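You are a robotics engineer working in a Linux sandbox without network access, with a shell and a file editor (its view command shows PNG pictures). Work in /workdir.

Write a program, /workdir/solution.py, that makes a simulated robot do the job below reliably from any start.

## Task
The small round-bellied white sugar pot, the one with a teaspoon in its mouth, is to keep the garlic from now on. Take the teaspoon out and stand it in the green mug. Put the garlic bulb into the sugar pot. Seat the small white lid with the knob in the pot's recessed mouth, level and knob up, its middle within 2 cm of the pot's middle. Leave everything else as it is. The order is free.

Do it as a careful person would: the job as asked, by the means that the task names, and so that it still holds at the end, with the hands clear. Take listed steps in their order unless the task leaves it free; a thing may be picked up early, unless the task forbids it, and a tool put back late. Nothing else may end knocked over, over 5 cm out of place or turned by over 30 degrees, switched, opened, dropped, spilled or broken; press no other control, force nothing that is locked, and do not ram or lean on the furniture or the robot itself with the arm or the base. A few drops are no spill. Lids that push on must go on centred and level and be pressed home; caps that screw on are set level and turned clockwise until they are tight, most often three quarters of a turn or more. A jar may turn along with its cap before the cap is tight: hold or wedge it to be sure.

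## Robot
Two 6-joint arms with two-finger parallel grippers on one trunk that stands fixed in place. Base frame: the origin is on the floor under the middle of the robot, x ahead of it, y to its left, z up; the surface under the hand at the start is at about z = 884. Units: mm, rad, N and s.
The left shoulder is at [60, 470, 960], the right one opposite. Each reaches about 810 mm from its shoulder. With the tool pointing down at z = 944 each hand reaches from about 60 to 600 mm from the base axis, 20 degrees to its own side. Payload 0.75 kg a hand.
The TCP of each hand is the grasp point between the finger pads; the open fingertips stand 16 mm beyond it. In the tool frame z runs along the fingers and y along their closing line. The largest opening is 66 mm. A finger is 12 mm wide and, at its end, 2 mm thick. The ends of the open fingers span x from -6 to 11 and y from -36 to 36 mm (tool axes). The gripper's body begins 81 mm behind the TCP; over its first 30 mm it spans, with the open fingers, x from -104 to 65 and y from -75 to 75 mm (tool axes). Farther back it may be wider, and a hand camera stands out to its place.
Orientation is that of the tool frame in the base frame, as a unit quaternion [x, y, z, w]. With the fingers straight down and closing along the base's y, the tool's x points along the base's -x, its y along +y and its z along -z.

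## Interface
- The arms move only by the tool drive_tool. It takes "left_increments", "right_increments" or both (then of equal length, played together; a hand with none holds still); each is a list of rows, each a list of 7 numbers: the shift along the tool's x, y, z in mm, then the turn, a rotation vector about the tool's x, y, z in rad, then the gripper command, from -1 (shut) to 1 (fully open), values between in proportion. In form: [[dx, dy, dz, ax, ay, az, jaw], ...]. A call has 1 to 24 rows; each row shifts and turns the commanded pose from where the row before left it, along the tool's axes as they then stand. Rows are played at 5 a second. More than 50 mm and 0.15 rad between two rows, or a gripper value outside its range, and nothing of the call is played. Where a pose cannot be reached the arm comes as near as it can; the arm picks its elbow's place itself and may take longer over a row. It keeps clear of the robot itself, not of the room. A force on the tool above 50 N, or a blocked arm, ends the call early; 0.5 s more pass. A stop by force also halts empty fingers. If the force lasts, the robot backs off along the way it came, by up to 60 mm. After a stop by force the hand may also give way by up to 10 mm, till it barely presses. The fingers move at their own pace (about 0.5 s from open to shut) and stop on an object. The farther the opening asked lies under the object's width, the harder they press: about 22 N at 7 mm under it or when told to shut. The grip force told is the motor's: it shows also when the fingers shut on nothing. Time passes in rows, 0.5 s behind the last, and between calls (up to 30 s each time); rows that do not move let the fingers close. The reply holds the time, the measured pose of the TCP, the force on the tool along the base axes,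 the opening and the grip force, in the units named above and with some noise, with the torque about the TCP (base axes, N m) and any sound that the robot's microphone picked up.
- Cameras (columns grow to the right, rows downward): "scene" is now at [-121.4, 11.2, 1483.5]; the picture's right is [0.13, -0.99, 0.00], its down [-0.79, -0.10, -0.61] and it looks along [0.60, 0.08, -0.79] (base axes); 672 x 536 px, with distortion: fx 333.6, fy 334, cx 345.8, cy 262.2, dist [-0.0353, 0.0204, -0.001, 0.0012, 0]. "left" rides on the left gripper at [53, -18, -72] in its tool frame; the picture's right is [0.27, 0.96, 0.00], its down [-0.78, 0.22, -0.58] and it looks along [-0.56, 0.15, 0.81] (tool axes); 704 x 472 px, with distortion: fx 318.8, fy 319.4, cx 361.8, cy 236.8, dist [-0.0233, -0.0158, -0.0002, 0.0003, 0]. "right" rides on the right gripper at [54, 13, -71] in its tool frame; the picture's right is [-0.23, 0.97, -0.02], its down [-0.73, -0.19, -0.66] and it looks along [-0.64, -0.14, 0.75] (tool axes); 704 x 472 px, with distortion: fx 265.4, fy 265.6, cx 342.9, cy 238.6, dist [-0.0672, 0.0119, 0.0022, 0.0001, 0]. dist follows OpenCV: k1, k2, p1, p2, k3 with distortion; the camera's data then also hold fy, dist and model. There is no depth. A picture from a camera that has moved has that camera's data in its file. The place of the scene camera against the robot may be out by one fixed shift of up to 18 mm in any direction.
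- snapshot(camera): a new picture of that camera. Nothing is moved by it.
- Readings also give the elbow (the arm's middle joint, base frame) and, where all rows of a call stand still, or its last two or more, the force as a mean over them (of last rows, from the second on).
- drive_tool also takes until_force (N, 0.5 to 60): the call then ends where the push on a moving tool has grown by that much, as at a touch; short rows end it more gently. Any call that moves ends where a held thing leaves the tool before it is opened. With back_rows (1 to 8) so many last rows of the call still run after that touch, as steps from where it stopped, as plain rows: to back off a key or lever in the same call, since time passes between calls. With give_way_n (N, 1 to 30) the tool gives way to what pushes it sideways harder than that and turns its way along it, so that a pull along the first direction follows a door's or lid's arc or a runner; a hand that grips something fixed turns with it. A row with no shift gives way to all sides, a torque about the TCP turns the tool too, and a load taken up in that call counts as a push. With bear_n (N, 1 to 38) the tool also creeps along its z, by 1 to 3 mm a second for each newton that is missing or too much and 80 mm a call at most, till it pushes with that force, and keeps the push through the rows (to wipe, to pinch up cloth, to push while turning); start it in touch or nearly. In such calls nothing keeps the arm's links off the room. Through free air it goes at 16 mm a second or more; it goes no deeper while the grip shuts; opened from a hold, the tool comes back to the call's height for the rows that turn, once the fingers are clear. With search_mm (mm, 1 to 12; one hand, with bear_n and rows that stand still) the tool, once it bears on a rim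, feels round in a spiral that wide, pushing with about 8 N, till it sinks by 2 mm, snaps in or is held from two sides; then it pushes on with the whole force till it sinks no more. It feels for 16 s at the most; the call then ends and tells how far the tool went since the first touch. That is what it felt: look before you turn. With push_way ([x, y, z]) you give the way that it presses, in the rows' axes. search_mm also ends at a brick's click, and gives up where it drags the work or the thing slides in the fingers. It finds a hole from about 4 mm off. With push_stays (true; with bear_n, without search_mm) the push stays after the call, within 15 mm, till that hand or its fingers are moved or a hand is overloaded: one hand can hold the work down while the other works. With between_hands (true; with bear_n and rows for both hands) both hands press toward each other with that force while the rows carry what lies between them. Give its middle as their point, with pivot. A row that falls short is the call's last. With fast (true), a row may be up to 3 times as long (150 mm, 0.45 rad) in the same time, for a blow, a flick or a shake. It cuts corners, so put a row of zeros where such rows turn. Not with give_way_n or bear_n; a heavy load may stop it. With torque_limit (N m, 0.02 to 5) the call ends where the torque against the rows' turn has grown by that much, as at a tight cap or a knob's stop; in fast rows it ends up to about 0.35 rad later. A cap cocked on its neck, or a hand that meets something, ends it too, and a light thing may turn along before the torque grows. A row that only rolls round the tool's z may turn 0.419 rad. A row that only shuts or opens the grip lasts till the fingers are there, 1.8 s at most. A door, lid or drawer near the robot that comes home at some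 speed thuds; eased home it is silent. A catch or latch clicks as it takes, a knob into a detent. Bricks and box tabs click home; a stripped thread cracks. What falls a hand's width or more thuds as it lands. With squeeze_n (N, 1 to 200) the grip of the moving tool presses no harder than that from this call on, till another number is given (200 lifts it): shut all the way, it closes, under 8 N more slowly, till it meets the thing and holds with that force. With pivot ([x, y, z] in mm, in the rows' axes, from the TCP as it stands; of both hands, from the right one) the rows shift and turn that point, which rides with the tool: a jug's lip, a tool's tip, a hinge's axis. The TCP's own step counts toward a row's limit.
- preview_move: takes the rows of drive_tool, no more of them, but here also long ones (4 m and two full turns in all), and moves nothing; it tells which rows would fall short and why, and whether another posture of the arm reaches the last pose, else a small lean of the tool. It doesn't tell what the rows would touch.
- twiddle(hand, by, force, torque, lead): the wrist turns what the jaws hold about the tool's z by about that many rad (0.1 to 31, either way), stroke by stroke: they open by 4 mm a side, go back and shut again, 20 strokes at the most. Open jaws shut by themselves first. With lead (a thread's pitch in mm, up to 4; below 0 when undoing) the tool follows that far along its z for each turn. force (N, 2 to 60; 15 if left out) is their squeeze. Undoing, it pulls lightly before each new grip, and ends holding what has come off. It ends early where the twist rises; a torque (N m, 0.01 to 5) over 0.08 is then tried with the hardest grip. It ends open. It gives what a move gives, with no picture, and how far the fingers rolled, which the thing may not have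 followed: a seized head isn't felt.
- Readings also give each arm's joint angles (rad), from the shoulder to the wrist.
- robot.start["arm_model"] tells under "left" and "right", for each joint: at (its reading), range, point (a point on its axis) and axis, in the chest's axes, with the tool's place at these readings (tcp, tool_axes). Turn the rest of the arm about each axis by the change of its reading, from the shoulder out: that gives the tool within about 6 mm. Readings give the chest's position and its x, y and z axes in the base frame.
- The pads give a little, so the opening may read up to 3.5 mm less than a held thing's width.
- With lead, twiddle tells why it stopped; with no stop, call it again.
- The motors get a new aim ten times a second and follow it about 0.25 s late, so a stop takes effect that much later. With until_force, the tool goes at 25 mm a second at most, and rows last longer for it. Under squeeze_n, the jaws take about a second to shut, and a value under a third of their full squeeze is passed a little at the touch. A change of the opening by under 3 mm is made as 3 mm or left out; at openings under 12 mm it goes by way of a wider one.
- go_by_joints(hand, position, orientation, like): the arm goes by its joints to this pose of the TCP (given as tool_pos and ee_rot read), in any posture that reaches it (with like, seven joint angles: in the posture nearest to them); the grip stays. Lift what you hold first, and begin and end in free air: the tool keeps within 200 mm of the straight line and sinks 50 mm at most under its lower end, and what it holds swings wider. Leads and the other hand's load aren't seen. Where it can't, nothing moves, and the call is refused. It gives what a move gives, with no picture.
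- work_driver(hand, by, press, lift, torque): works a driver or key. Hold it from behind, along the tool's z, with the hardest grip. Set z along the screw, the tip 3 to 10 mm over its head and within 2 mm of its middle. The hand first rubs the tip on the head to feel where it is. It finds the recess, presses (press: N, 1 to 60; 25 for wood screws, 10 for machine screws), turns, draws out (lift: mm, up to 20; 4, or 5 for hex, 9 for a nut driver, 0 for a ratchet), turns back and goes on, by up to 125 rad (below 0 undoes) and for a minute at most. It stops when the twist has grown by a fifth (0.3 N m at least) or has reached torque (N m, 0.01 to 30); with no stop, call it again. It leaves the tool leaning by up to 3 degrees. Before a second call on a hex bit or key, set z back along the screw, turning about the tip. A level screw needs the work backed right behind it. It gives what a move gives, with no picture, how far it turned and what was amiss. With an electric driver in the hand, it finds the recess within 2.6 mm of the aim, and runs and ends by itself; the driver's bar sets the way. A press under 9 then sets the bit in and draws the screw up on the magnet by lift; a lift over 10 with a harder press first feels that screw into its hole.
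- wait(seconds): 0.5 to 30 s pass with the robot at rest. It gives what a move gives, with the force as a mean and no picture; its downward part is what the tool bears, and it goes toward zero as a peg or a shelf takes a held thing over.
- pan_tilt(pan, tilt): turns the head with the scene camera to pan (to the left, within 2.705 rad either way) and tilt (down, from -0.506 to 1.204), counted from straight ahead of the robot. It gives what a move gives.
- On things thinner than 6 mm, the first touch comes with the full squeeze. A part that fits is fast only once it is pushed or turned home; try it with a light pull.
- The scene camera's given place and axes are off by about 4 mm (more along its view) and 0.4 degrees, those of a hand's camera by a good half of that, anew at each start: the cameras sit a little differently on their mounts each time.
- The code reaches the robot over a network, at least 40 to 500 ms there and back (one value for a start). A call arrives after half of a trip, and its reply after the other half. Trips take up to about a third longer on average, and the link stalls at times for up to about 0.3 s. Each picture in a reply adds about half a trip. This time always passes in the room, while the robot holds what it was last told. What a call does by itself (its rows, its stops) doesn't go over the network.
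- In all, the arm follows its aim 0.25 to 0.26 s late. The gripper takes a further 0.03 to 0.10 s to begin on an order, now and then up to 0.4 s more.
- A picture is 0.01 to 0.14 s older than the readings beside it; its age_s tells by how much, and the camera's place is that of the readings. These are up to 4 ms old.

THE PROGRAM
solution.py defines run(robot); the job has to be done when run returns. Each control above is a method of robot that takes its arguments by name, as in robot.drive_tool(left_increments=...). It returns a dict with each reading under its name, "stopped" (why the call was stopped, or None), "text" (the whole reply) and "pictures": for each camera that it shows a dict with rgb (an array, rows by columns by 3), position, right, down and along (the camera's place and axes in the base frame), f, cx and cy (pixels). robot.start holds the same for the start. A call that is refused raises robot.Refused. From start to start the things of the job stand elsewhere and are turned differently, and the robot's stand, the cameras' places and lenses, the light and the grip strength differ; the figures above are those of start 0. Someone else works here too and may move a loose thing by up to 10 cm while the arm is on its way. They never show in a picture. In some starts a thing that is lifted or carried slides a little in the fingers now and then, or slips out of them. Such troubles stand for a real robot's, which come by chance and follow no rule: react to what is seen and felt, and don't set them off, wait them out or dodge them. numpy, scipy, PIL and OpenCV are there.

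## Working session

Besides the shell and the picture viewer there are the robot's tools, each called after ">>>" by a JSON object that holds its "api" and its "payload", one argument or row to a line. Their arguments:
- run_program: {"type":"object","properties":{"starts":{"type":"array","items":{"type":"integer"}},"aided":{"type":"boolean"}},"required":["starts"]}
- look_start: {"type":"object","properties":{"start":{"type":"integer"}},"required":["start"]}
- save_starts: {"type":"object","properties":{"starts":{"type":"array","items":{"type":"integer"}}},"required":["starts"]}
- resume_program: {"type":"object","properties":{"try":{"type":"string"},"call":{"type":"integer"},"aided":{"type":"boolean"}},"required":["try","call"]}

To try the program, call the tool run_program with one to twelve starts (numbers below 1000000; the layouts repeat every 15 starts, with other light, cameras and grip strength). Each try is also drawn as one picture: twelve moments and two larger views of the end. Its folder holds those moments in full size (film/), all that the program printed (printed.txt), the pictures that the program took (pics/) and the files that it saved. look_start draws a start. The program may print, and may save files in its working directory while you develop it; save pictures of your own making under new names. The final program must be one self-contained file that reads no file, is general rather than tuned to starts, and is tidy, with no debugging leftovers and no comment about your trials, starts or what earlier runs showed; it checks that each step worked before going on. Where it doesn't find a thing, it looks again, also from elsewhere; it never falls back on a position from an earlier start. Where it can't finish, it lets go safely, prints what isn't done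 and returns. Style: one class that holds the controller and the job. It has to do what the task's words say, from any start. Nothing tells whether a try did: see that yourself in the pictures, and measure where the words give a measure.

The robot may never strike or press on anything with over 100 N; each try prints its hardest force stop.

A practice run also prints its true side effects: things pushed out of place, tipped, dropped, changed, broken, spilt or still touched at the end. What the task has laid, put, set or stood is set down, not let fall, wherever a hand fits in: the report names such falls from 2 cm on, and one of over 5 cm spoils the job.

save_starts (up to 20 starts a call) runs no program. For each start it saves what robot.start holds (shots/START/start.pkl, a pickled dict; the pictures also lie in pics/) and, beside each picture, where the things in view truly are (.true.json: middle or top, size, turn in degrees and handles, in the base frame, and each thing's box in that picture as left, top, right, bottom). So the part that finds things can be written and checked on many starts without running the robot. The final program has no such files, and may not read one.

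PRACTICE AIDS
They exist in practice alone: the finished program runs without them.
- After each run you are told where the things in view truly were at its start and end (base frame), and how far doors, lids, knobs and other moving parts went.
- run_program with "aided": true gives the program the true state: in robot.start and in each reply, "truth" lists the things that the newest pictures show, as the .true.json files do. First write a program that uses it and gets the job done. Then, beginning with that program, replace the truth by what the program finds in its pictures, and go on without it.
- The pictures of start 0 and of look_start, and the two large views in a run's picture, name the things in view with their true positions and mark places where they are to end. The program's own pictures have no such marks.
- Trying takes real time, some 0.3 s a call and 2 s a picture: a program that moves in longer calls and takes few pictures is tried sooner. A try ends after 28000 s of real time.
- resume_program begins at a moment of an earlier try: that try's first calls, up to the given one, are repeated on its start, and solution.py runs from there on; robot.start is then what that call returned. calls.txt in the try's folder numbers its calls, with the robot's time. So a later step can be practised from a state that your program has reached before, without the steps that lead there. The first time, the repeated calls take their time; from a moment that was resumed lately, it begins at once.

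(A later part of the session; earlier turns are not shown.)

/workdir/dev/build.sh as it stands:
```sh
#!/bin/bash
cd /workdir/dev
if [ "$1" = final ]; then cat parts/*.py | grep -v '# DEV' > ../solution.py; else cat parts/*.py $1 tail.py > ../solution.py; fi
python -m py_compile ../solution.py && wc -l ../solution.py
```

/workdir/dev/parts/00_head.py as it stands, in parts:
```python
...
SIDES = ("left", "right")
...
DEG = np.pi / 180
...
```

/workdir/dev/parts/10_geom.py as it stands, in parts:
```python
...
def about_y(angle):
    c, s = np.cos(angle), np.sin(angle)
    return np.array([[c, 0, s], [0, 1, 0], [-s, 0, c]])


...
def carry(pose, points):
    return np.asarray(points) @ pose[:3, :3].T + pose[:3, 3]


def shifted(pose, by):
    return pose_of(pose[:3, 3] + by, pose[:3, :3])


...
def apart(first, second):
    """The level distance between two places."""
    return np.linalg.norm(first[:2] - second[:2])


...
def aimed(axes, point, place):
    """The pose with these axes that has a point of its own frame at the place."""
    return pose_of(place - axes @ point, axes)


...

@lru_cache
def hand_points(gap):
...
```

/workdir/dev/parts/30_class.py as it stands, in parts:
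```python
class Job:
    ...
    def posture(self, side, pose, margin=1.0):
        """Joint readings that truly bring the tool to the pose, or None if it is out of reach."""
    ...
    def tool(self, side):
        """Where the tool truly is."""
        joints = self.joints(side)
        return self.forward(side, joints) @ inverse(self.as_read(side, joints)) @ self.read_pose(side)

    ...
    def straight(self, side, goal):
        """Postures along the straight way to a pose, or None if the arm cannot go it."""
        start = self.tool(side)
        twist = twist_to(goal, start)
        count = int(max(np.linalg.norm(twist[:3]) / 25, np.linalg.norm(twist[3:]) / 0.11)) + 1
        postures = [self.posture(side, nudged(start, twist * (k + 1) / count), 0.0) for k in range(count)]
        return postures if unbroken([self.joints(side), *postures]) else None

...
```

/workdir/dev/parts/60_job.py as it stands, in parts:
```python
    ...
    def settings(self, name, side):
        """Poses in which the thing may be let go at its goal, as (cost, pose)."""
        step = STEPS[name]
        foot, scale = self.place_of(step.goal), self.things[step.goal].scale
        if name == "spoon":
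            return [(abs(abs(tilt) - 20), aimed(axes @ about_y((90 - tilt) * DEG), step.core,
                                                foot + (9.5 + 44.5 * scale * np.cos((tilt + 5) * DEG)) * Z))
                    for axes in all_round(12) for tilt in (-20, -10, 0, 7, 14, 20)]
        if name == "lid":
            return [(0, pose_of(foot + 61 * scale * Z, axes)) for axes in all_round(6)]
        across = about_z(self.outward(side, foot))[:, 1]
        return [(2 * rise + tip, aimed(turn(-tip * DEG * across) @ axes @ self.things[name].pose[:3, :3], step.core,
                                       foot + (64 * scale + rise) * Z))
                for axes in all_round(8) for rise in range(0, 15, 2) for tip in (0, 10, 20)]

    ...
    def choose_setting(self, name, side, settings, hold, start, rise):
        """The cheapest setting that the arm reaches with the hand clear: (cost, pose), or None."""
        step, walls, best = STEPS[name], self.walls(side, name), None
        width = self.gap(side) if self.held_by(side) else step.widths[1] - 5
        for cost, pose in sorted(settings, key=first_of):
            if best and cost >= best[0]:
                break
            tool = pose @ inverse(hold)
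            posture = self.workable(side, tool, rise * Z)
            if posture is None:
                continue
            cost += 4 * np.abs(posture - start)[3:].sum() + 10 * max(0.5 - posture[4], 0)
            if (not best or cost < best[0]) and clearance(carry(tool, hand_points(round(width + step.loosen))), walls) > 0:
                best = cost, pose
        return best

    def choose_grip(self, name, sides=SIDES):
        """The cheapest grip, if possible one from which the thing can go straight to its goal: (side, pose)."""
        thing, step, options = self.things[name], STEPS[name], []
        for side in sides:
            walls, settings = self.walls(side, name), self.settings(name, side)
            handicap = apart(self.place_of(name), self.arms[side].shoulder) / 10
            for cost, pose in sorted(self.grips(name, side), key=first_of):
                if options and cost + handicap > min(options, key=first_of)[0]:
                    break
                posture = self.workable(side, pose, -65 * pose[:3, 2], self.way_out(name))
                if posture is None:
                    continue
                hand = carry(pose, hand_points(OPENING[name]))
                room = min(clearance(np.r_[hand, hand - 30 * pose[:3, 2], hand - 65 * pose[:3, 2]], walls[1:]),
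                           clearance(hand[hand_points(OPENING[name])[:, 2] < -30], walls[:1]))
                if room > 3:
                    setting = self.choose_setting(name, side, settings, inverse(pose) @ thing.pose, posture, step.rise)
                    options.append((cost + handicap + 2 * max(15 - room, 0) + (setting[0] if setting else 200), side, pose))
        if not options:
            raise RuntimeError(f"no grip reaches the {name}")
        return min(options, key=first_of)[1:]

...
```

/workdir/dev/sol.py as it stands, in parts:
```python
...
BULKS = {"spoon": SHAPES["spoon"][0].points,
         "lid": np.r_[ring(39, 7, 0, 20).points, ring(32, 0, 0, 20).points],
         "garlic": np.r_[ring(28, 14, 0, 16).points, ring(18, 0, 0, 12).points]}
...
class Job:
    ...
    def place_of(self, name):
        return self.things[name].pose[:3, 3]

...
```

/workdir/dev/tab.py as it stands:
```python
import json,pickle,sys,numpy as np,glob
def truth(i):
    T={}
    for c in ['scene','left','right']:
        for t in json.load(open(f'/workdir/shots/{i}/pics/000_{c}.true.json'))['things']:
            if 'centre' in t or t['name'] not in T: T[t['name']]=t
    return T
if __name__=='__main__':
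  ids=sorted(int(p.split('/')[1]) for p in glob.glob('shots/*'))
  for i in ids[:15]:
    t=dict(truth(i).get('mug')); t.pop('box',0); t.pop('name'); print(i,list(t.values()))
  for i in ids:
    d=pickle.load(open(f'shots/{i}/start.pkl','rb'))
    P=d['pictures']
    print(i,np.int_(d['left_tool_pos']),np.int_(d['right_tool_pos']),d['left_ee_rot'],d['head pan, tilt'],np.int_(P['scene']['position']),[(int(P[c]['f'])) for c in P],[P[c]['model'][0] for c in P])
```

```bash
            goal = setting[1] @ inverse(thing.hold)
            if watching and np.linalg.norm(twist_to(shifted(goal, step.rise * Z), self.tool(side)) * LEVERS) < 25:
                print("  set lean", round(180 - tilt_of(goal) / DEG), "z", setting[1][2, 3] - self.worktop)  # DEV
                return self.set_down(name, side, goal, step.rise - 18)
            self.park(OTHER[side])
            if name == "spoon":
                self.travel(side, shifted(goal, step.rise * Z), 22)
            else:
                self.carry_low(side, shifted(goal, step.rise * Z))
            mouth = self.place_of(step.goal) + (WALLS[step.goal][0][2] + 10) * Z
            watching = self.vantage(OTHER[side], mouth, 0, 0, 38, 130)
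            view = self.look(OTHER[side] if watching else "scene")
            if not self.measure(step.goal, view):
                self.things[step.goal].views = []
                raise RuntimeError(f"the {step.goal} is not where it was")
            self.check_hold(name, side, [view][:watching] + [self.look(side)])
            watching = True
        raise RuntimeError(f"the {name} does not come over the {step.goal}")

    def set_down(self, name, side, goal, entry):
        """Lines the held thing up at the entry height, lowers it, lets go and withdraws."""
        thing, step = self.things[name], STEPS[name]
        core = carry(thing.hold, step.core)
        self.glide(side, shifted(goal, (entry + 3) * Z), 8)
        self.settle(side, shifted(goal, entry * Z), core, 4.0 if name == "spoon" else 1.0)
        if entry > 20:
            self.glide(side, shifted(goal, 8 * Z))
        self.settle(side, goal, core, 1.8, 3)
        thing.where, thing.pose = None, self.tool(side) @ thing.hold
        self.set_gap(side, self.gap(side) + step.loosen)
        self.withdraw(side)

    def withdraw(self, side):
        """Lifts the empty fingers off what they were at, draws them back and opens them."""
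        for way in (18 * Z, -45 * self.tool(side)[:3, 2] + 8 * Z):
            postures = self.straight(side, shifted(self.tool(side), way))
            if postures:
                self.follow(side, postures, 12)
        if self.gap(side) < FULL_GAP - 2:
            self.set_gap(side, FULL_GAP)

    def free_hands(self):
        """Lays what is still held on the worktop, and gets both hands clear."""
        for side in SIDES:
            for name in self.held_by(side):
                thing = self.things[name]
                if self.gap(side) < 1.5:
                    thing.where = None
                    continue
                self.park(OTHER[side])
                setting = self.choose_setting(name, side, self.spare_settings(name, side), thing.hold, self.joints(side), 25)
                if setting is None:
                    raise RuntimeError(f"there is no room to lay the {name} down")
                goal = setting[1] @ inverse(thing.hold)
                self.carry_low(side, shifted(goal, 25 * Z))
                self.set_down(name, side, goal, 8)
            if self.gap(side) < FULL_GAP - 2:
                self.set_gap(side, self.gap(side) + 12)
            if self.tool(side)[2, 3] < self.worktop + 200 or self.gap(side) < FULL_GAP - 2:
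                self.withdraw(side)

    # ------------------------------------------------------------ the job

    def is_done(self, name):
        thing = self.things[name]
        if thing.where != STEPS[name].goal:
            return False
        offset = self.place_of(name) - self.place_of("pot")
        return name != "lid" or (np.hypot(*offset[:2]) < 7 and tilt_of(thing.pose) < 5 * DEG
                                 and offset[2] < 63 * self.things["pot"].scale)

    def bring(self, name):
        """Does one step of the job, starting over whenever something goes amiss."""
        step = STEPS[name]
        for _ in range(8):
            print("==", name, self.readings["t"])  # DEV
            try:
                self.free_hands()
                self.check_scene()
                if not self.things[step.goal].views:
                    self.find(step.goal)
                if not self.things[name].where:
                    self.find(name)
                if not self.is_done(name):
                    side = self.pick_up(name)
                    self.deliver(name, side)
                    self.examine(name, self.place_of(step.goal) + WALLS[step.goal][0][2] * Z, 0, side)
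                if self.is_done(name):
                    return
            except (RuntimeError, self.robot.Refused) as trouble:
                print(f"Starting over with the {name}: {trouble}")
        raise LookupError(f"the {name} would not go into the {step.goal}")

    def work(self):
        try:
            self.survey()
            for name in STEPS:
                self.bring(name)
        except (LookupError, RuntimeError, self.robot.Refused) as trouble:
            print(f"Giving up: {trouble}")
        for tidy in (self.free_hands, lambda: self.park("left"), lambda: self.park("right")):
            try:
                tidy()
            except (RuntimeError, self.robot.Refused) as trouble:
                print(f"Could not clear the hands: {trouble}")
        left = [f"the {name} is not in the {step.goal}" for name, step in STEPS.items() if not self.is_done(name)]
        print("Not done: " + "; ".join(left) if left else "Done.")


def run(robot):
    Job(robot).work()
E
cat >> parts/00_head.py <<'E'
OPENING = {"spoon": 40.0, "garlic": FULL_GAP, "lid": FULL_GAP}
LEVERS = np.array([1, 1, 1, 60, 60, 60])
E
cat > plan_t.py <<'E'
from rp import *
from tab import truth
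import time
S=current()
N={'pot':'sugar bowl','lid':'sugar bowl lid','garlic':'garlic bulb','mug':'mug'}
def centre(T,n):
    t=T[N[n]]
    if 'top' in t: return np.array(t['top'])
    c=np.array(t['centre'])
    if n=='mug': c=c-S.about_z(np.radians(t['yaw']))[:,0]*(t['size'][0]-t['size'][1])/2
    return c
class F0:
    def __init__(s,i): s.start=pickle.load(open(f'/workdir/shots/{i}/start.pkl','rb'))
    def snapshot(s,camera): return s.start
def setup(i):
    j=S.Job(F0(i));T=truth(i);z=j.worktop=T['sugar bowl']['foot_top_z'][0];D=S.DEG
    j.tool=lambda side:S.pose_of((300,470*(1 if side=='left' else -1),1200),S.leaning(0,0,0))
    for n in S.WALLS:
        c=centre(T,n);c[2]=z;j.things[n].pose=S.pose_of(c,S.about_z(T['mug'].get('yaw',0)*D));j.things[n].where='worktop'
    j.things['spoon'].pose=S.pose_of(j.things['pot'].pose[:3,3]+[0,0,62.5],S.about_z(T['teaspoon']['yaw']*D));j.things['spoon'].where='rim'
    return j
def plan(j,n):
    D=S.DEG
    try:
        side,g=j.choose_grip(n);h=S.inverse(g)@j.things[n].pose;r=j.choose_setting(n,side,j.settings(n,side),h,j.posture(side,g),S.STEPS[n].rise)
        if not r: return f'{n} {side} INDIRECT'
        p=r[1];p2=p@S.inverse(h)
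        return f"{n} {side[0]} {180-S.tilt_of(g)/D:.0f}>{180-S.tilt_of(p2)/D:.0f} z{p[2,3]-j.worktop:.0f} q6 {j.posture(side,g)[5]/D:.0f}>{j.posture(side,p2)[5]/D:.0f}"
    except RuntimeError as e: return str(e)
if __name__=='__main__':
  for i in range(15):
    j=setup(i);o=[];t=time.time()
    for n in S.STEPS: o.append(plan(j,n));j.things[n].where=None;j.things[n].pose=None
    print(i,' | '.join(o),round(time.time()-t,1))
E
python plan_t.py; ./build.sh
```

```text
0 spoon l 35>75 z78 q6 134>128 | garlic l 25>25 z58 q6 155>154 | lid r 25>25 z61 q6 157>156 20.8
1 spoon l 35>75 z78 q6 149>114 | garlic l 30>30 z60 q6 -155>-156 | lid r 25>25 z61 q6 -162>-163 10.5
2 spoon l 36>75 z78 q6 109>89 | garlic l 25>35 z58 q6 163>154 | lid r 25>25 z61 q6 161>161 5.0
3 spoon l 35>75 z78 q6 143>108 | garlic l 35>45 z58 q6 -135>-149 | lid r 25>25 z61 q6 -160>-158 4.7
4 spoon l 35>75 z78 q6 118>116 | garlic l 25>25 z58 q6 157>158 | lid r 25>25 z61 q6 156>156 10.9
5 spoon l 25>45 z70 q6 114>85 | garlic l 25>25 z58 q6 157>155 | lid r 35>35 z61 q6 -153>-153 15.7
6 spoon l 25>45 z70 q6 134>78 | garlic l 25>25 z58 q6 -155>-150 | lid r 25>25 z61 q6 157>158 10.3
7 spoon l 35>35 z70 q6 113>65 | garlic l 25>25 z58 q6 156>156 | lid r 30>30 z61 q6 157>157 17.3
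8 spoon l 35>75 z78 q6 131>112 | garlic l 25>25 z58 q6 158>155 | lid r 25>25 z61 q6 158>159 11.3
9 spoon l 35>75 z78 q6 123>113 | garlic l 25>25 z58 q6 -160>-163 | lid r 25>25 z61 q6 -161>-160 9.1
10 spoon l 35>75 z78 q6 115>117 | garlic l 25>25 z58 q6 -157>-153 | lid r 25>25 z61 q6 162>163 13.8
11 spoon l 35>35 z70 q6 115>109 | garlic l 25>25 z58 q6 -160>-156 | lid r 25>25 z61 q6 -158>-158 13.0
12 spoon l 35>75 z78 q6 140>104 | garlic l 30>30 z60 q6 155>162 | lid r 35>35 z61 q6 -157>-163 9.9
13 spoon l 35>75 z78 q6 129>116 | garlic l 30>30 z60 q6 -155>-153 | lid r 25>25 z61 q6 157>157 13.1
14 spoon l 35>75 z78 q6 116>99 | garlic l 30>30 z60 q6 156>159 | lid r 25>25 z61 q6 160>158 12.7
1340 ../solution.py
```

```bash
cd /workdir/dev; python - <<'E'
p='parts/60_job.py';s=open(p).read()
a=s.index('            return [(abs(abs(tilt) - 20)');b=s.index('        if name == "lid":\n            return [(0')
s=s[:a]+'''            poses = [(20 - abs(tilt), aimed(axes @ about_y((90 - tilt) * DEG), step.core, foot))
                     for axes in all_round(12) for tilt in (-20, -10, 0, 7, 14, 20)]
            return [(cost, shifted(pose, (foot[2] + 10 - carry(pose, BULKS[name])[:, 2].min()) * Z)) for cost, pose in poses]
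'''+s[b:]
s=s.replace("cost += 4 * np.abs(posture - start)[3:].sum() + 10 * max(0.5 - posture[4], 0)","cost += 2 * abs(posture[5] - start[5]) + strain(posture) + 40 * max(tool[2, 2] + 0.7, 0)")
s=s.replace("if options and cost + handicap > min(options, key=first_of)[0]:","if options and cost + handicap + 10 > min(options, key=first_of)[0]:")
s=s.replace("def choose_grip(self, name, sides=SIDES):","def choose_grip(self, name):")
s=s.replace('''        for side in sides:
            walls, settings = self.walls(side, name), self.settings(name, side)
            handicap = apart(self.place_of(name), self.arms[side].shoulder) / 10
''','''        for handicap, side in sorted((apart(self.place_of(name), arm.shoulder) / 10, side) for side, arm in self.arms.items()):
            walls, settings = self.walls(side, name), self.settings(name, side)
''')
s=s.replace("options.append((cost + handicap + 2 * max(15 - room, 0) + (setting[0] if setting else 200), side, pose))","cost += handicap + strain(posture) + 2 * max(15 - room, 0) + (setting[0] if setting else 200)\n                    options.append((cost, side, pose))")
open(p,'w').write(s)
p='parts/10_geom.py';s=open(p).read()
s=s.replace('''@lru_cache''','''def strain(posture):
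    """A cost for postures with the forearm rolled far or the wrist nearly straight."""
    return 5 * abs(posture[3]) + 20 * max(0.5 - posture[4], 0)


@lru_cache''')
open(p,'w').write(s)
E
python plan_t.py; ./build.sh
```

```text
0 spoon l 35>35 z70 q6 134>2 | garlic l 25>25 z58 q6 155>165 | lid r 25>25 z61 q6 -157>-164 9.0
1 spoon l 35>35 z70 q6 149>1 | garlic l 30>30 z60 q6 -155>-166 | lid r 25>25 z61 q6 -162>-163 6.7
2 spoon l 45>65 z78 q6 107>77 | garlic l 25>35 z58 q6 163>154 | lid r 25>25 z61 q6 -161>-169 4.3
3 spoon l 35>41 z73 q6 143>8 | garlic l 35>45 z60 q6 -155>-168 | lid r 25>25 z61 q6 -160>-166 4.1
4 spoon l 35>35 z70 q6 118>-1 | garlic l 25>25 z58 q6 -157>-170 | lid r 25>25 z61 q6 -156>-163 4.4
5 spoon l 25>45 z70 q6 114>19 | garlic l 25>25 z58 q6 157>165 | lid r 35>35 z61 q6 -153>-169 6.2
6 spoon l 25>45 z70 q6 134>7 | garlic l 25>25 z58 q6 -155>-170 | lid r 25>25 z61 q6 -157>-170 3.8
7 spoon l 35>35 z70 q6 113>-0 | garlic l 25>25 z58 q6 156>167 | lid r 30>30 z61 q6 -157>-164 7.1
8 spoon l 35>41 z73 q6 131>-0 | garlic l 25>25 z58 q6 158>166 | lid r 25>25 z61 q6 -158>-169 4.0
9 spoon l 35>35 z70 q6 123>8 | garlic l 25>25 z58 q6 -160>-163 | lid r 25>25 z61 q6 -161>-167 3.6
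10 spoon l 35>35 z70 q6 115>3 | garlic l 25>25 z58 q6 -157>-163 | lid r 25>25 z61 q6 -162>-167 5.2
11 spoon l 35>35 z70 q6 115>109 | garlic l 25>25 z58 q6 -160>-167 | lid r 25>25 z61 q6 -158>-166 5.6
12 spoon l 35>41 z73 q6 140>11 | garlic l 30>30 z60 q6 -155>-167 | lid r 35>35 z61 q6 -157>-163 5.3
13 spoon l 35>35 z70 q6 129>6 | garlic l 30>30 z60 q6 -155>-164 | lid r 25>25 z61 q6 -157>-164 5.4
14 spoon l 35>48 z76 q6 116>0 | garlic l 30>30 z60 q6 -156>-170 | lid r 25>25 z61 q6 -160>-169 6.8
1345 ../solution.py
```

>>> {"api": "run_program", "payload": {
  "starts": [0,4,2],
  "aided": true
}}

```text
start 0: the program ran to its end; ended at 309 s after 164 calls; force stops 0; side effects: none; picture: runs/013_start0/film.png
truly, at the start (base frame, mm): teaspoon middle [390.0, 27.0, 953.0], turned -73.0 degrees; garlic bulb middle [349.0, 197.0, 909.0], turned -63.0 degrees; sugar bowl middle [390.0, 26.0, 916.0], turned -73.0 degrees; sugar bowl lid middle [360.0, -178.0, 902.0], turned 7.0 degrees; mug middle [484.0, 171.0, 930.0], turned 84.0 degrees; dial middle [532.0, -191.0, 931.0], turned to 0.0 degrees (shut 0.0, open 355.0); kitchen timer middle [532.0, -191.0, 901.0], turned -123.0 degrees; right hot plate heat dial middle [638.0, 297.0, 926.0], turned to 210.0 degrees (shut 210.0, open 0.0)
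truly, at the end (base frame, mm): teaspoon middle [489.0, 148.0, 947.0], turned 138.0 degrees; mug top [482.0, 154.0, 891.0], turned 84.0 degrees; garlic bulb middle [391.0, 26.0, 917.0], turned -71.0 degrees; sugar bowl middle [390.0, 26.0, 916.0], turned -73.0 degrees; sugar bowl lid middle [390.0, 25.0, 959.0], turned 19.0 degrees; kitchen scale tare button middle [597.0, -399.0, 907.0], slid to -0.0 (shut 0.0, open 1.0); left hot plate heat dial middle [626.0, 521.0, 926.0], turned to 210.0 degrees (shut 210.0, open 0.0); mug middle [484.0, 171.0, 930.0], turned 84.0 degrees; dial middle [532.0, -191.0, 931.0], turned to 0.0 degrees (shut 0.0, open 355.0); right hot plate heat dial middle [638.0, 297.0, 926.0], turned to 210.0 degrees (shut 210.0, open 0.0); kitchen timer middle [532.0, -191.0, 901.0], turned -123.0 degrees
truly, parts that move: dial turns from 0 (shut) to 355 (open) degrees: 0 at the start, 0 to 0 on the way, 0 at the end; right hot plate heat dial turns from 210 (shut) to 0 (open) degrees: 210 at the start, 210 to 210 on the way, 210 at the end; left hot plate heat dial turns from 210 (shut) to 0 (open) degrees: 210 at the start, 210 to 210 on the way, 210 at the end; kitchen scale tare button slides from 0 (shut) to 1 (open) mm: -0 at the start, -0 to -0 on the way, -0 at the end; left unit top drawer slides from 0 (shut) to 371 (open) mm: 0 at the start, 0 to 0 on the way, 0 at the end
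cpu 35

start 4: the program ran to its end; ended at 151 s after 84 calls; force stops 0; side effects: none; picture: runs/013_start4/film.png
truly, at the start (base frame, mm): teaspoon middle [386.0, -27.0, 978.0], turned -92.0 degrees; mug top [497.0, 162.0, 915.0], turned -82.0 degrees; garlic bulb middle [333.0, 193.0, 933.0], turned 104.0 degrees; sugar bowl middle [386.0, -27.0, 940.0], turned -92.0 degrees; sugar bowl lid middle [338.0, -301.0, 926.0], turned -76.0 degrees; mug middle [499.0, 144.0, 955.0], turned -82.0 degrees; dial middle [579.0, -251.0, 955.0], turned to 0.0 degrees (shut 0.0, open 355.0); kitchen timer middle [579.0, -251.0, 925.0], turned -67.0 degrees; right hot plate heat dial middle [635.0, 226.0, 951.0], turned to 210.0 degrees (shut 210.0, open 0.0)
truly, at the end (base frame, mm): teaspoon middle [387.0, -17.0, 978.0], turned -103.0 degrees; garlic bulb middle [333.0, 193.0, 933.0], turned 104.0 degrees; sugar bowl middle [386.0, -27.0, 940.0], turned -92.0 degrees; sugar bowl lid middle [338.0, -301.0, 926.0], turned -76.0 degrees; kitchen scale tare button middle [523.0, -515.0, 932.0], slid to -0.0 (shut 0.0, open 2.0); dial middle [579.0, -251.0, 955.0], turned to 0.0 degrees (shut 0.0, open 355.0); left hot plate heat dial middle [643.0, 456.0, 951.0], turned to 210.0 degrees (shut 210.0, open 0.0); kitchen scale middle [633.0, -432.0, 936.0], turned -81.0 degrees; hot plate plug middle [639.0, 719.0, 1088.0], turned -2.0 degrees; kitchen timer middle [579.0, -251.0, 925.0], turned -67.0 degrees; left unit top drawer middle [447.0, -583.0, 765.0], slid to 0.0 (shut 0.0, open 380.0); mug middle [499.0, 144.0, 955.0], turned -82.0 degrees
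truly, parts that move: dial turns from 0 (shut) to 355 (open) degrees: 0 at the start, 0 to 0 on the way, 0 at the end; right hot plate heat dial turns from 210 (shut) to 0 (open) degrees: 210 at the start, 210 to 210 on the way, 210 at the end; left hot plate heat dial turns from 210 (shut) to 0 (open) degrees: 210 at the start, 210 to 210 on the way, 210 at the end; kitchen scale tare button slides from 0 (shut) to 2 (open) mm: -0 at the start, -0 to -0 on the way, -0 at the end; left unit top drawer slides from 0 (shut) to 380 (open) mm: 0 at the start, 0 to 0 on the way, 0 at the end
cpu 22

start 2: the program ran to its end; ended at 303 s after 176 calls; force stops 0; side effects: none; picture: runs/013_start2/film.png
truly, at the start (base frame, mm): teaspoon middle [483.0, -42.0, 997.0], turned -102.0 degrees; mug top [605.0, 84.0, 932.0], turned 59.0 degrees; garlic bulb middle [500.0, 75.0, 951.0], turned 117.0 degrees; sugar bowl middle [483.0, -42.0, 958.0], turned -102.0 degrees; sugar bowl lid middle [529.0, -262.0, 943.0], turned -57.0 degrees
truly, at the end (base frame, mm): teaspoon middle [582.0, 67.0, 995.0], turned 9.0 degrees; mug top [603.0, 71.0, 932.0], turned 58.0 degrees; garlic bulb middle [481.0, -41.0, 959.0], turned 109.0 degrees; sugar bowl middle [483.0, -42.0, 958.0], turned -102.0 degrees; sugar bowl lid middle [483.0, -41.0, 1003.0], turned -34.0 degrees; kitchen scale tare button middle [619.0, -583.0, 949.0], slid to -0.0 (shut 0.0, open 2.0)
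truly, parts that move: dial turns from 0 (shut) to 355 (open) degrees: 0 at the start, 0 to 0 on the way, 0 at the end; kitchen scale tare button slides from 0 (shut) to 2 (open) mm: -0 at the start, -0 to -0 on the way, -0 at the end; right hot plate heat dial turns from 210 (shut) to 0 (open) degrees: 210 at the start, 210 to 210 on the way, 210 at the end; left hot plate heat dial turns from 210 (shut) to 0 (open) degrees: 210 at the start, 210 to 210 on the way, 210 at the end; left unit top drawer slides from 0 (shut) to 389 (open) mm: 0 at the start, 0 to 0 on the way, 0 at the end
cpu 24
```

```bash
cd /workdir; for s in 0 2 4; do echo "== $s"; cat runs/013_start$s/out.txt; done
```

```text
== 0
[2 left] [4 left] [6 right] [8 right] worktop 881.8063620715508 2
[12 scene] scene mug [498.   156.   881.81] 0.79
scene pot [406.    28.   881.81] 0.59
scene lid [ 378.   -184.    881.81] 0.82
scene garlic [362.   204.   881.81] 0.83
[14 left] [16 left] [18 left] [20 left] [22 left] [24 left] [26 left] [28 left] [30 left] [34 right] [36 right] [38 right] [40 right] [42 right] [44 right] [46 right] [48 right] worktop 884.6421312536595 117
  measure mug left [475.94 153.57 884.63] [-22.06  -2.43] 0.8
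  measure mug left [476.62 152.69 884.59] [ 0.66 -0.95] 0.65
  measure mug left [477.28 153.01 884.62] [ 0.02 -0.12] 0.77
  measure pot left [386.53  25.26 884.63] [-19.47  -2.74] 0.65
  measure pot left [385.05  24.86 884.6 ] [-1.46 -0.4 ] 0.57
  measure pot left [385.34  25.45 884.59] [ 0.19 -0.31] 0.66
  measure pot right [385.33  25.63 884.59] [ 0.17 -0.08] 0.68
  measure pot right [385.05  25.59 884.6 ] [-0.13 -0.12] 0.67
  measure pot right [385.19  26.1  884.55] [0.03 0.42] 0.63
  measure pot right [385.26  25.47 884.59] [ 0.11 -0.24] 0.68
  measure lid right [ 355.   -178.13  884.62] [-23.     5.87] 0.79
  measure lid right [ 354.38 -178.88  884.57] [-0.59 -0.67] 0.84
  measure lid right [ 354.47 -178.91  884.59] [ 0.15 -0.45] 0.85
  measure lid right [ 354.28 -178.5   884.61] [-0.08  0.06] 0.85
  measure garlic left [344.12 197.27 884.64] [-17.88  -6.73] 0.76
  measure garlic left [343.93 197.66 884.63] [-0.13  0.43] 0.76
  measure garlic left [343.93 197.27 884.63] [-0.03 -0.06] 0.68
scene shift [[-20.0, -4.0, -0.0], [-16.0, 0.0, -0.0], [-20.0, 4.0, -0.0], [-16.0, -4.0, -0.0]] [0.981, 0.981, 0.983, 0.989, 1.0] handle 84.0
  recognise spoon [('worktop', 0.11), ('pot', 0.34), ('rim', 0.66)] [384.58  25.62  61.48] tilt 1.9
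== spoon 90.0
[51 scene]   check mug 0.79 0.79 [0. 0.]
  check pot 0.6 0.6 [0. 0.]
  check lid 0.81 0.81 [ 0. -8.]
  check garlic 0.84 0.84 [0. 4.]
  grip left lean 35 [ 45.45  11.52 103.05  25.61  36.95 133.76]
[53 left]   measure spoon left [385.    27.06 946.12] [0.41 1.44] 0.59
[56 left]   measure spoon left [382.7   34.88 945.92] [-1.88  9.11] 0.43
  grip left lean 35 [ 44.23  10.4  104.73  27.56  37.54 131.4 ]
[61 left]   measure spoon left [384.77  27.89 945.92] [ 2.1  -7.41] 0.52
  grip left lean 35 [ 44.85  11.61 103.02  26.91  37.71 132.58]
[65 left]   measure spoon left [384.61  27.29 945.92] [-0.25 -0.08] 0.64
[68 left]   measure spoon left [384.82  25.79 945.12] [ 0.11 -1.51] 0.61
  settled 2 [-0.46  0.69 -0.24]
  gap 8.0
[77 right]   measure mug right [476.55 152.7  884.63] [-0.72 -0.4 ] 0.76
[78 left]   hold 0.68 [-1.57 -0.22 -2.35  1.58 -0.04 -0.09] 8.0
  set lean 35 z 70.02441154891585
  settled 0 [-1.48  1.75  1.84]
  settled 2 [ 0.22 -0.54 -1.5 ]
[90 left] [92 left] [94 left]   measure mug left [476.88 152.94 884.63] [-0.35 -0.14] 0.77
  measure mug left [477.26 153.35 884.63] [0.12 0.29] 0.74
  measure mug left [477.08 153.27 884.62] [-0.07  0.2 ] 0.76
  recognise spoon [('worktop', 0.14), ('mug', 0.71)] [488.16 144.    59.66] tilt 56.4
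== garlic 172.4
[96 scene]   check mug 0.75 0.75 [0. 0.]
  check pot 0.74 0.74 [0. 0.]
  check lid 0.82 0.82 [ 0. -8.]
  check garlic 0.84 0.84 [0. 4.]
  grip left lean 25 [ 41.15   0.22 124.68  10.07  30.42 154.42]
[98 left]   measure garlic left [343.99 196.79 884.63] [ 0.05 -0.42] 0.62
[100 left]   measure garlic left [343.98 197.22 884.63] [0.02 0.04] 0.63
  settled 2 [0.43 0.01 0.01]
  gap 54.5
[108 right]   measure pot right [384.9   24.82 884.62] [-0.29 -0.81] 0.7
[109 left]   hold 0.6 [ 1.3   0.47 -0.19  0.    0.    0.  ] 54.5
  set lean 27 z 58.65247858270959
  settled 2 [0.11 0.31 0.13]
  settled 2 [ 0.11 -0.03 -0.89]
[121 left] [123 left] [125 left]   measure pot left [385.31  25.81 884.53] [0.13 0.2 ] 0.92
  measure pot left [384.98  25.53 884.48] [-0.21 -0.11] 0.88
  measure pot left [385.51  25.44 884.42] [ 0.33 -0.17] 0.84
    tint [-9. -9. -9. -9. -9. -9. -9. -9. -9.]
    tint [-9. -9. -9. -9. -9. -9. -9. -9. -9.]
    tint [-0.33  0.23 -0.02]
  recognise garlic [('worktop', 0.0), ('worktop', 0.0), ('pot', 0.59)] [385.52  26.43  10.4 ] tilt 0.0
== lid 240.2
[129 scene]   check mug 0.75 0.75 [0. 0.]
  check pot 0.78 0.78 [0. 0.]
  check lid 0.82 0.82 [ 0. -8.]
  grip right lean 25 [  48.37    2.19  118.72  -11.94   34.11 -158.08]
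[132 right]   measure lid right [ 354.36 -178.31  884.62] [0.03 0.23] 0.89
[134 right]   measure lid right [ 354.41 -178.44  884.59] [0.07 0.04] 0.87
  settled 5 [ 0.1  -0.08  0.94]
  gap 18.5
[145 left]   measure pot left [385.52  25.67 884.36] [0.3  0.14] 0.5
[146 right]   hold 0.7 [-0.01 -0.79 -0.17  1.38  0.34  0.61] 18.5
  set lean 26 z 59.60041906693107
  settled 1 [0.19 0.12 0.35]
  settled 2 [ 0.52 -0.47 -1.56]
[157 right] [159 right] [161 right]   measure pot right [385.07  25.6  884.65] [-0.19  0.06] 0.51
  measure pot right [385.22  26.42 884.65] [-0.   0.8] 0.43
  measure pot right [386.2   26.4  884.65] [1.01 0.73] 0.42
  recognise lid [('worktop', -0.04), ('pot', 0.8)] [384.86  25.33  57.85] tilt 1.2
Done.
== 2
[2 left] [4 left] [6 right] [8 right] worktop 926.5064052200612 2
[12 scene] scene mug [602.    84.   926.51] 0.67
scene pot [482.   -40.   926.51] 0.55
scene lid [ 534.   -264.    926.51] 0.74
scene garlic [494.    76.   926.51] 0.61
[14 left] [16 left] [18 left] [20 left] [22 left] [24 left] [26 left] [28 left] [30 left] [34 right] [36 right] [38 right] [40 right] [42 right] [44 right] [46 right] [48 right] worktop 925.1850628796003 127
  measure mug left [605.19  86.22 925.2 ] [3.19 2.22] 0.73
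  measure mug left [601.91  86.82 925.23] [-3.18  0.88] 0.72
  measure mug left [602.72  83.91 925.26] [ 0.82 -2.99] 0.71
  measure pot left [480.97 -38.75 925.19] [-1.03  1.25] 0.57
  measure pot left [479.93 -40.31 925.21] [-1.13 -1.54] 0.54
  measure pot left [480.94 -40.32 925.19] [ 0.11 -0.17] 0.62
  measure pot right [480.89 -40.42 925.17] [ 0.02 -0.22] 0.72
  measure pot right [480.77 -40.32 925.14] [-0.1  -0.06] 0.62
  measure pot right [480.84 -40.06 925.11] [-0.02  0.21] 0.59
  measure pot right [480.84 -40.32 925.13] [ 0.01 -0.07] 0.69
  measure lid right [ 526.9  -258.31  925.2 ] [-7.1   5.69] 0.76
  measure lid right [ 527.84 -259.39  925.23] [ 0.97 -1.  ] 0.87
  measure lid right [ 527.55 -259.15  925.21] [0.19 0.09] 0.82
  measure lid right [ 527.46 -259.27  925.24] [ 0.07 -0.04] 0.85
  measure garlic left [497.54  76.54 925.19] [3.54 0.54] 0.64
  measure garlic left [497.73  75.52 925.2 ] [ 0.16 -1.02] 0.68
  measure garlic left [497.55  76.49 925.2 ] [-0.56  0.01] 0.62
scene shift [[-4.0, 0.0, -0.0], [-8.0, 4.0, 0.0], [4.0, 0.0, 0.0]] [1.026, 1.024, 1.0, 1.017, 1.0] handle 59.99999999999999
[51 scene]   lead mug [602.    84.   955.19]
[53 left] [55 left] [57 left]   recognise mug [('worktop', 0.51)] [600.78  73.28   0.  ] tilt 0.0
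  recognise spoon [('worktop', 0.06), ('pot', 0.29), ('rim', 0.61)] [480.31 -40.49  64.92] tilt 2.0
== spoon 99.3
[61 scene]   check mug 0.71 0.71 [ 0. -4.]
  check pot 0.57 0.57 [0. 0.]
  check lid 0.72 0.72 [ 4. -4.]
  check garlic 0.62 0.62 [-8.  0.]
  grip left lean 35 [ 37.36  44.46  40.19  29.17  75.57 113.53]
[63 left]   measure spoon left [480.24 -39.1  990.1 ] [-0.07  1.4 ] 0.59
[66 left]   measure spoon left [480.09 -41.81 990.19] [ 0.03 -1.29] 0.51
  settled 1 [-0.03  0.25  0.77]
  gap 7.9
[74 right]   measure mug right [602.08  75.33 925.18] [1.3  2.05] 0.58
[75 left]   hold 0.6 [-1.14  0.48  1.77  0.43  1.09  0.9 ] 7.9
  set lean 76 z 78.12217473129022
  settled 1 [-0.28  0.74  3.89]
  settled 2 [-1.29 -0.1  -0.34]
[88 left] [90 left] [92 left]   measure mug left [601.07  73.45 925.19] [0.25 0.19] 0.71
  measure mug left [600.56  73.04 925.16] [-0.24 -0.35] 0.77
  measure mug left [600.48  73.53 925.12] [-0.21  0.19] 0.78
  recognise spoon [('worktop', 0.11), ('mug', 0.51)] [586.53  71.11  75.45] tilt 121.6
== garlic 165.3
[94 scene]   check mug 0.69 0.69 [ 0. -4.]
  check pot 0.71 0.71 [0. 0.]
  check lid 0.72 0.72 [ 4. -4.]
  check garlic 0.6 0.6 [-8.  0.]
  grip left lean 35 [ 39.3   25.99  82.03  13.29  38.16 159.64]
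[96 left]   measure garlic left [498.37  76.73 925.19] [0.46 0.09] 0.7
[98 left]   measure garlic left [497.94  76.78 925.18] [-0.02  0.02] 0.66
  settled 5 [ 0.44  0.77 -0.58]
  gap 57.2
[110 right]   measure pot right [480.8  -40.78 925.14] [-0.05 -0.5 ] 0.7
[111 left]   hold 0.6 [-0.4   0.19 -0.13 -0.   -0.   -0.  ] 57.2
  set lean 35 z 59.62123580039622
  settled 5 [-0.02 -0.59  1.3 ]
  settled 2 [ 0.28  0.31 -2.15]
[128 left] [130 left] [132 left]   measure pot left [481.06 -40.38 925.14] [ 0.22 -0.06] 0.89
  measure pot left [480.64 -40.34 925.13] [-0.23 -0.02] 0.88
  measure pot left [480.57 -40.09 925.07] [-0.26  0.25] 0.82
    tint [-9. -9. -9. -9. -9. -9. -9. -9. -9.]
    tint [-9. -9. -9. -9. -9. -9. -9. -9. -9.]
    tint [-0.19  0.17 -0.  ]
  recognise garlic [('worktop', 0.0), ('worktop', 0.0), ('pot', 0.66)] [480.9  -36.22  12.2 ] tilt 0.0
== lid 225.3
[136 scene]   check mug 0.71 0.71 [ 0. -4.]
  check pot 0.73 0.73 [ 0. -4.]
  check lid 0.72 0.72 [ 4. -4.]
  grip right lean 25 [ 21.78  15.48  91.78   7.15  48.58 164.39]
[138 right]   measure lid right [ 556.48 -217.27  925.2 ] [29.08 41.98] 0.84
  grip right lean 25 [  29.37   23.85   78.9    -8.44   53.   -159.52]
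[144 right]   measure lid right [ 556.68 -217.26  925.22] [0.2  0.01] 0.88
[146 right]   measure lid right [ 556.81 -217.04  925.2 ] [0.22 0.22] 0.87
  settled 2 [-0.84 -0.1   0.44]
  gap 18.7
[154 left]   measure pot left [481.01 -40.56 925.01] [ 0.2  -0.19] 0.51
[155 right]   hold 0.6 [ 0.1   2.02 -0.24  0.99 -0.34  0.32] 18.7
  set lean 25 z 62.48802468039264
  settled 4 [ 0.5   0.58 -0.31]
  settled 2 [-0.61 -0.5  -0.72]
[169 right] [171 right] [173 right]   measure pot right [480.52 -38.75 925.2 ] [-0.32  1.63] 0.47
  measure pot right [481.26 -36.17 925.2 ] [0.42 4.14] 0.39
  measure pot right [482.72 -35.92 925.22] [1.36 0.28] 0.36
  recognise lid [('worktop', 0.26), ('pot', 0.75)] [481.02 -39.37  60.73] tilt 3.8
Done.
== 4
[2 left] [4 left] [6 right] [8 right] worktop 913.5553676465189 5
[12 scene] scene mug [494.   176.   913.56] 0.7
scene pot [378.   -16.   913.56] 0.57
scene lid [ 334.   -296.    913.56] 0.8
scene garlic [330.   208.   913.56] 0.68
[14 left] [16 left] [18 left] [20 left] [22 left] [24 left] [26 left] [28 left] [30 left] [34 right] [36 right] [38 right] [40 right] [42 right] [44 right] [46 right] [48 right] worktop 908.2871167910253 159
  measure mug left [499.84 158.11 908.31] [  5.84 -17.89] 0.8
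  measure mug left [499.87 158.36 908.35] [0.02 0.27] 0.7
  measure mug left [499.69 158.29 908.33] [-0.04 -0.01] 0.81
  measure pot left [388.25 -29.68 908.31] [ 10.25 -13.68] 0.67
  measure pot left [388.26 -29.75 908.35] [ 0.02 -0.08] 0.64
  measure pot left [388.26 -29.86 908.34] [ 0.03 -0.12] 0.68
  measure pot right [388.22 -29.82 908.34] [-0.01 -0.05] 0.69
  measure pot right [388.13 -29.82 908.34] [-0.1  -0.04] 0.66
  measure pot right [388.13 -29.7  908.33] [-0.07  0.08] 0.58
  measure pot right [388.2  -29.75 908.36] [0.02 0.04] 0.71
  measure lid right [ 339.49 -302.57  908.29] [ 5.49 -6.57] 0.79
  measure lid right [ 339.39 -302.72  908.3 ] [-0.1  -0.16] 0.85
  measure lid right [ 339.48 -302.57  908.28] [0.08 0.11] 0.83
  measure lid right [ 339.41 -302.71  908.31] [ 0.   -0.06] 0.83
  measure garlic left [336.27 189.87 908.29] [  6.27 -18.13] 0.73
  measure garlic left [336.4  188.97 908.28] [ 0.12 -0.86] 0.68
  measure garlic left [336.69 189.58 908.29] [0.18 0.2 ] 0.72
scene shift [[0.0, -20.0, 0.0], [4.0, -12.0, 0.1], [0.0, -4.0, 0.0], [0.0, -20.0, -0.0]] [1.002, 1.001, 1.004, 0.992, 1.0] handle -84.00000000000003
  recognise spoon [('worktop', 0.06), ('pot', 0.25), ('rim', 0.62)] [388.14 -29.53  62.77] tilt 1.9
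== spoon 88.0
[51 scene]   check mug 0.68 0.68 [0. 4.]
  check pot 0.57 0.57 [-4. -4.]
  check lid 0.8 0.8 [  0. -12.]
  check garlic 0.7 0.7 [0. 4.]
  grip left lean 35 [ 43.24  24.    79.15  30.81  59.66 119.05]
[53 left]   measure spoon left [388.12 -30.35 971.05] [-0.02 -0.82] 0.64
[56 left]   measure spoon left [387.78 -30.13 971.33] [-0.06 -0.23] 0.65
  settled 4 [-0.66  0.02  0.57]
  gap 8.4
Starting over with the spoon: the left arm stopped: stopped in row 6 (left hand): the held thing left the tool; the commanded pose is now the measured one
== spoon 113.8
[70 scene]   check mug 0.68 0.68 [0. 4.]
  check pot 0.59 0.59 [-4. -4.]
  check lid 0.8 0.8 [  0. -12.]
  check garlic 0.71 0.71 [0. 4.]
[71 scene]   lead spoon [686.   246.   916.29]
[73 left] [75 left] [77 left]   recognise spoon [('worktop', 0.45)] [648.29 308.78  -1.9 ] tilt 0.4
Starting over with the spoon: no grip reaches the spoon
== spoon 138.3
[79 scene]   check mug 0.68 0.68 [0. 4.]
  check pot 0.6 0.6 [-4. -4.]
  check lid 0.8 0.8 [  0. -12.]
  check garlic 0.71 0.71 [0. 4.]
Starting over with the spoon: no grip reaches the spoon
== spoon 148.9
[80 scene]   check mug 0.68 0.68 [0. 4.]
  check pot 0.6 0.6 [-4. -4.]
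  check lid 0.8 0.8 [  0. -12.]
  check garlic 0.71 0.71 [0. 4.]
Starting over with the spoon: no grip reaches the spoon
== spoon 148.9
[81 scene]   check mug 0.68 0.68 [0. 4.]
  check pot 0.59 0.59 [-4. -4.]
  check lid 0.8 0.8 [  0. -12.]
  check garlic 0.71 0.71 [0. 4.]
Starting over with the spoon: no grip reaches the spoon
== spoon 148.9
[82 scene]   check mug 0.67 0.67 [0. 4.]
  check pot 0.59 0.59 [-4. -4.]
  check lid 0.8 0.8 [  0. -12.]
  check garlic 0.71 0.71 [0. 4.]
Starting over with the spoon: no grip reaches the spoon
== spoon 148.9
[83 scene]   check mug 0.69 0.69 [0. 4.]
  check pot 0.59 0.59 [-4. -4.]
  check lid 0.8 0.8 [  0. -12.]
  check garlic 0.7 0.7 [0. 4.]
Starting over with the spoon: no grip reaches the spoon
== spoon 148.9
[84 scene]   check mug 0.69 0.69 [0. 4.]
  check pot 0.6 0.6 [-4. -4.]
  check lid 0.8 0.8 [  0. -12.]
  check garlic 0.7 0.7 [0. 4.]
Starting over with the spoon: no grip reaches the spoon
Giving up: the spoon would not go into the mug
Not done: the spoon is not in the mug; the garlic is not in the pot; the lid is not in the pot
```

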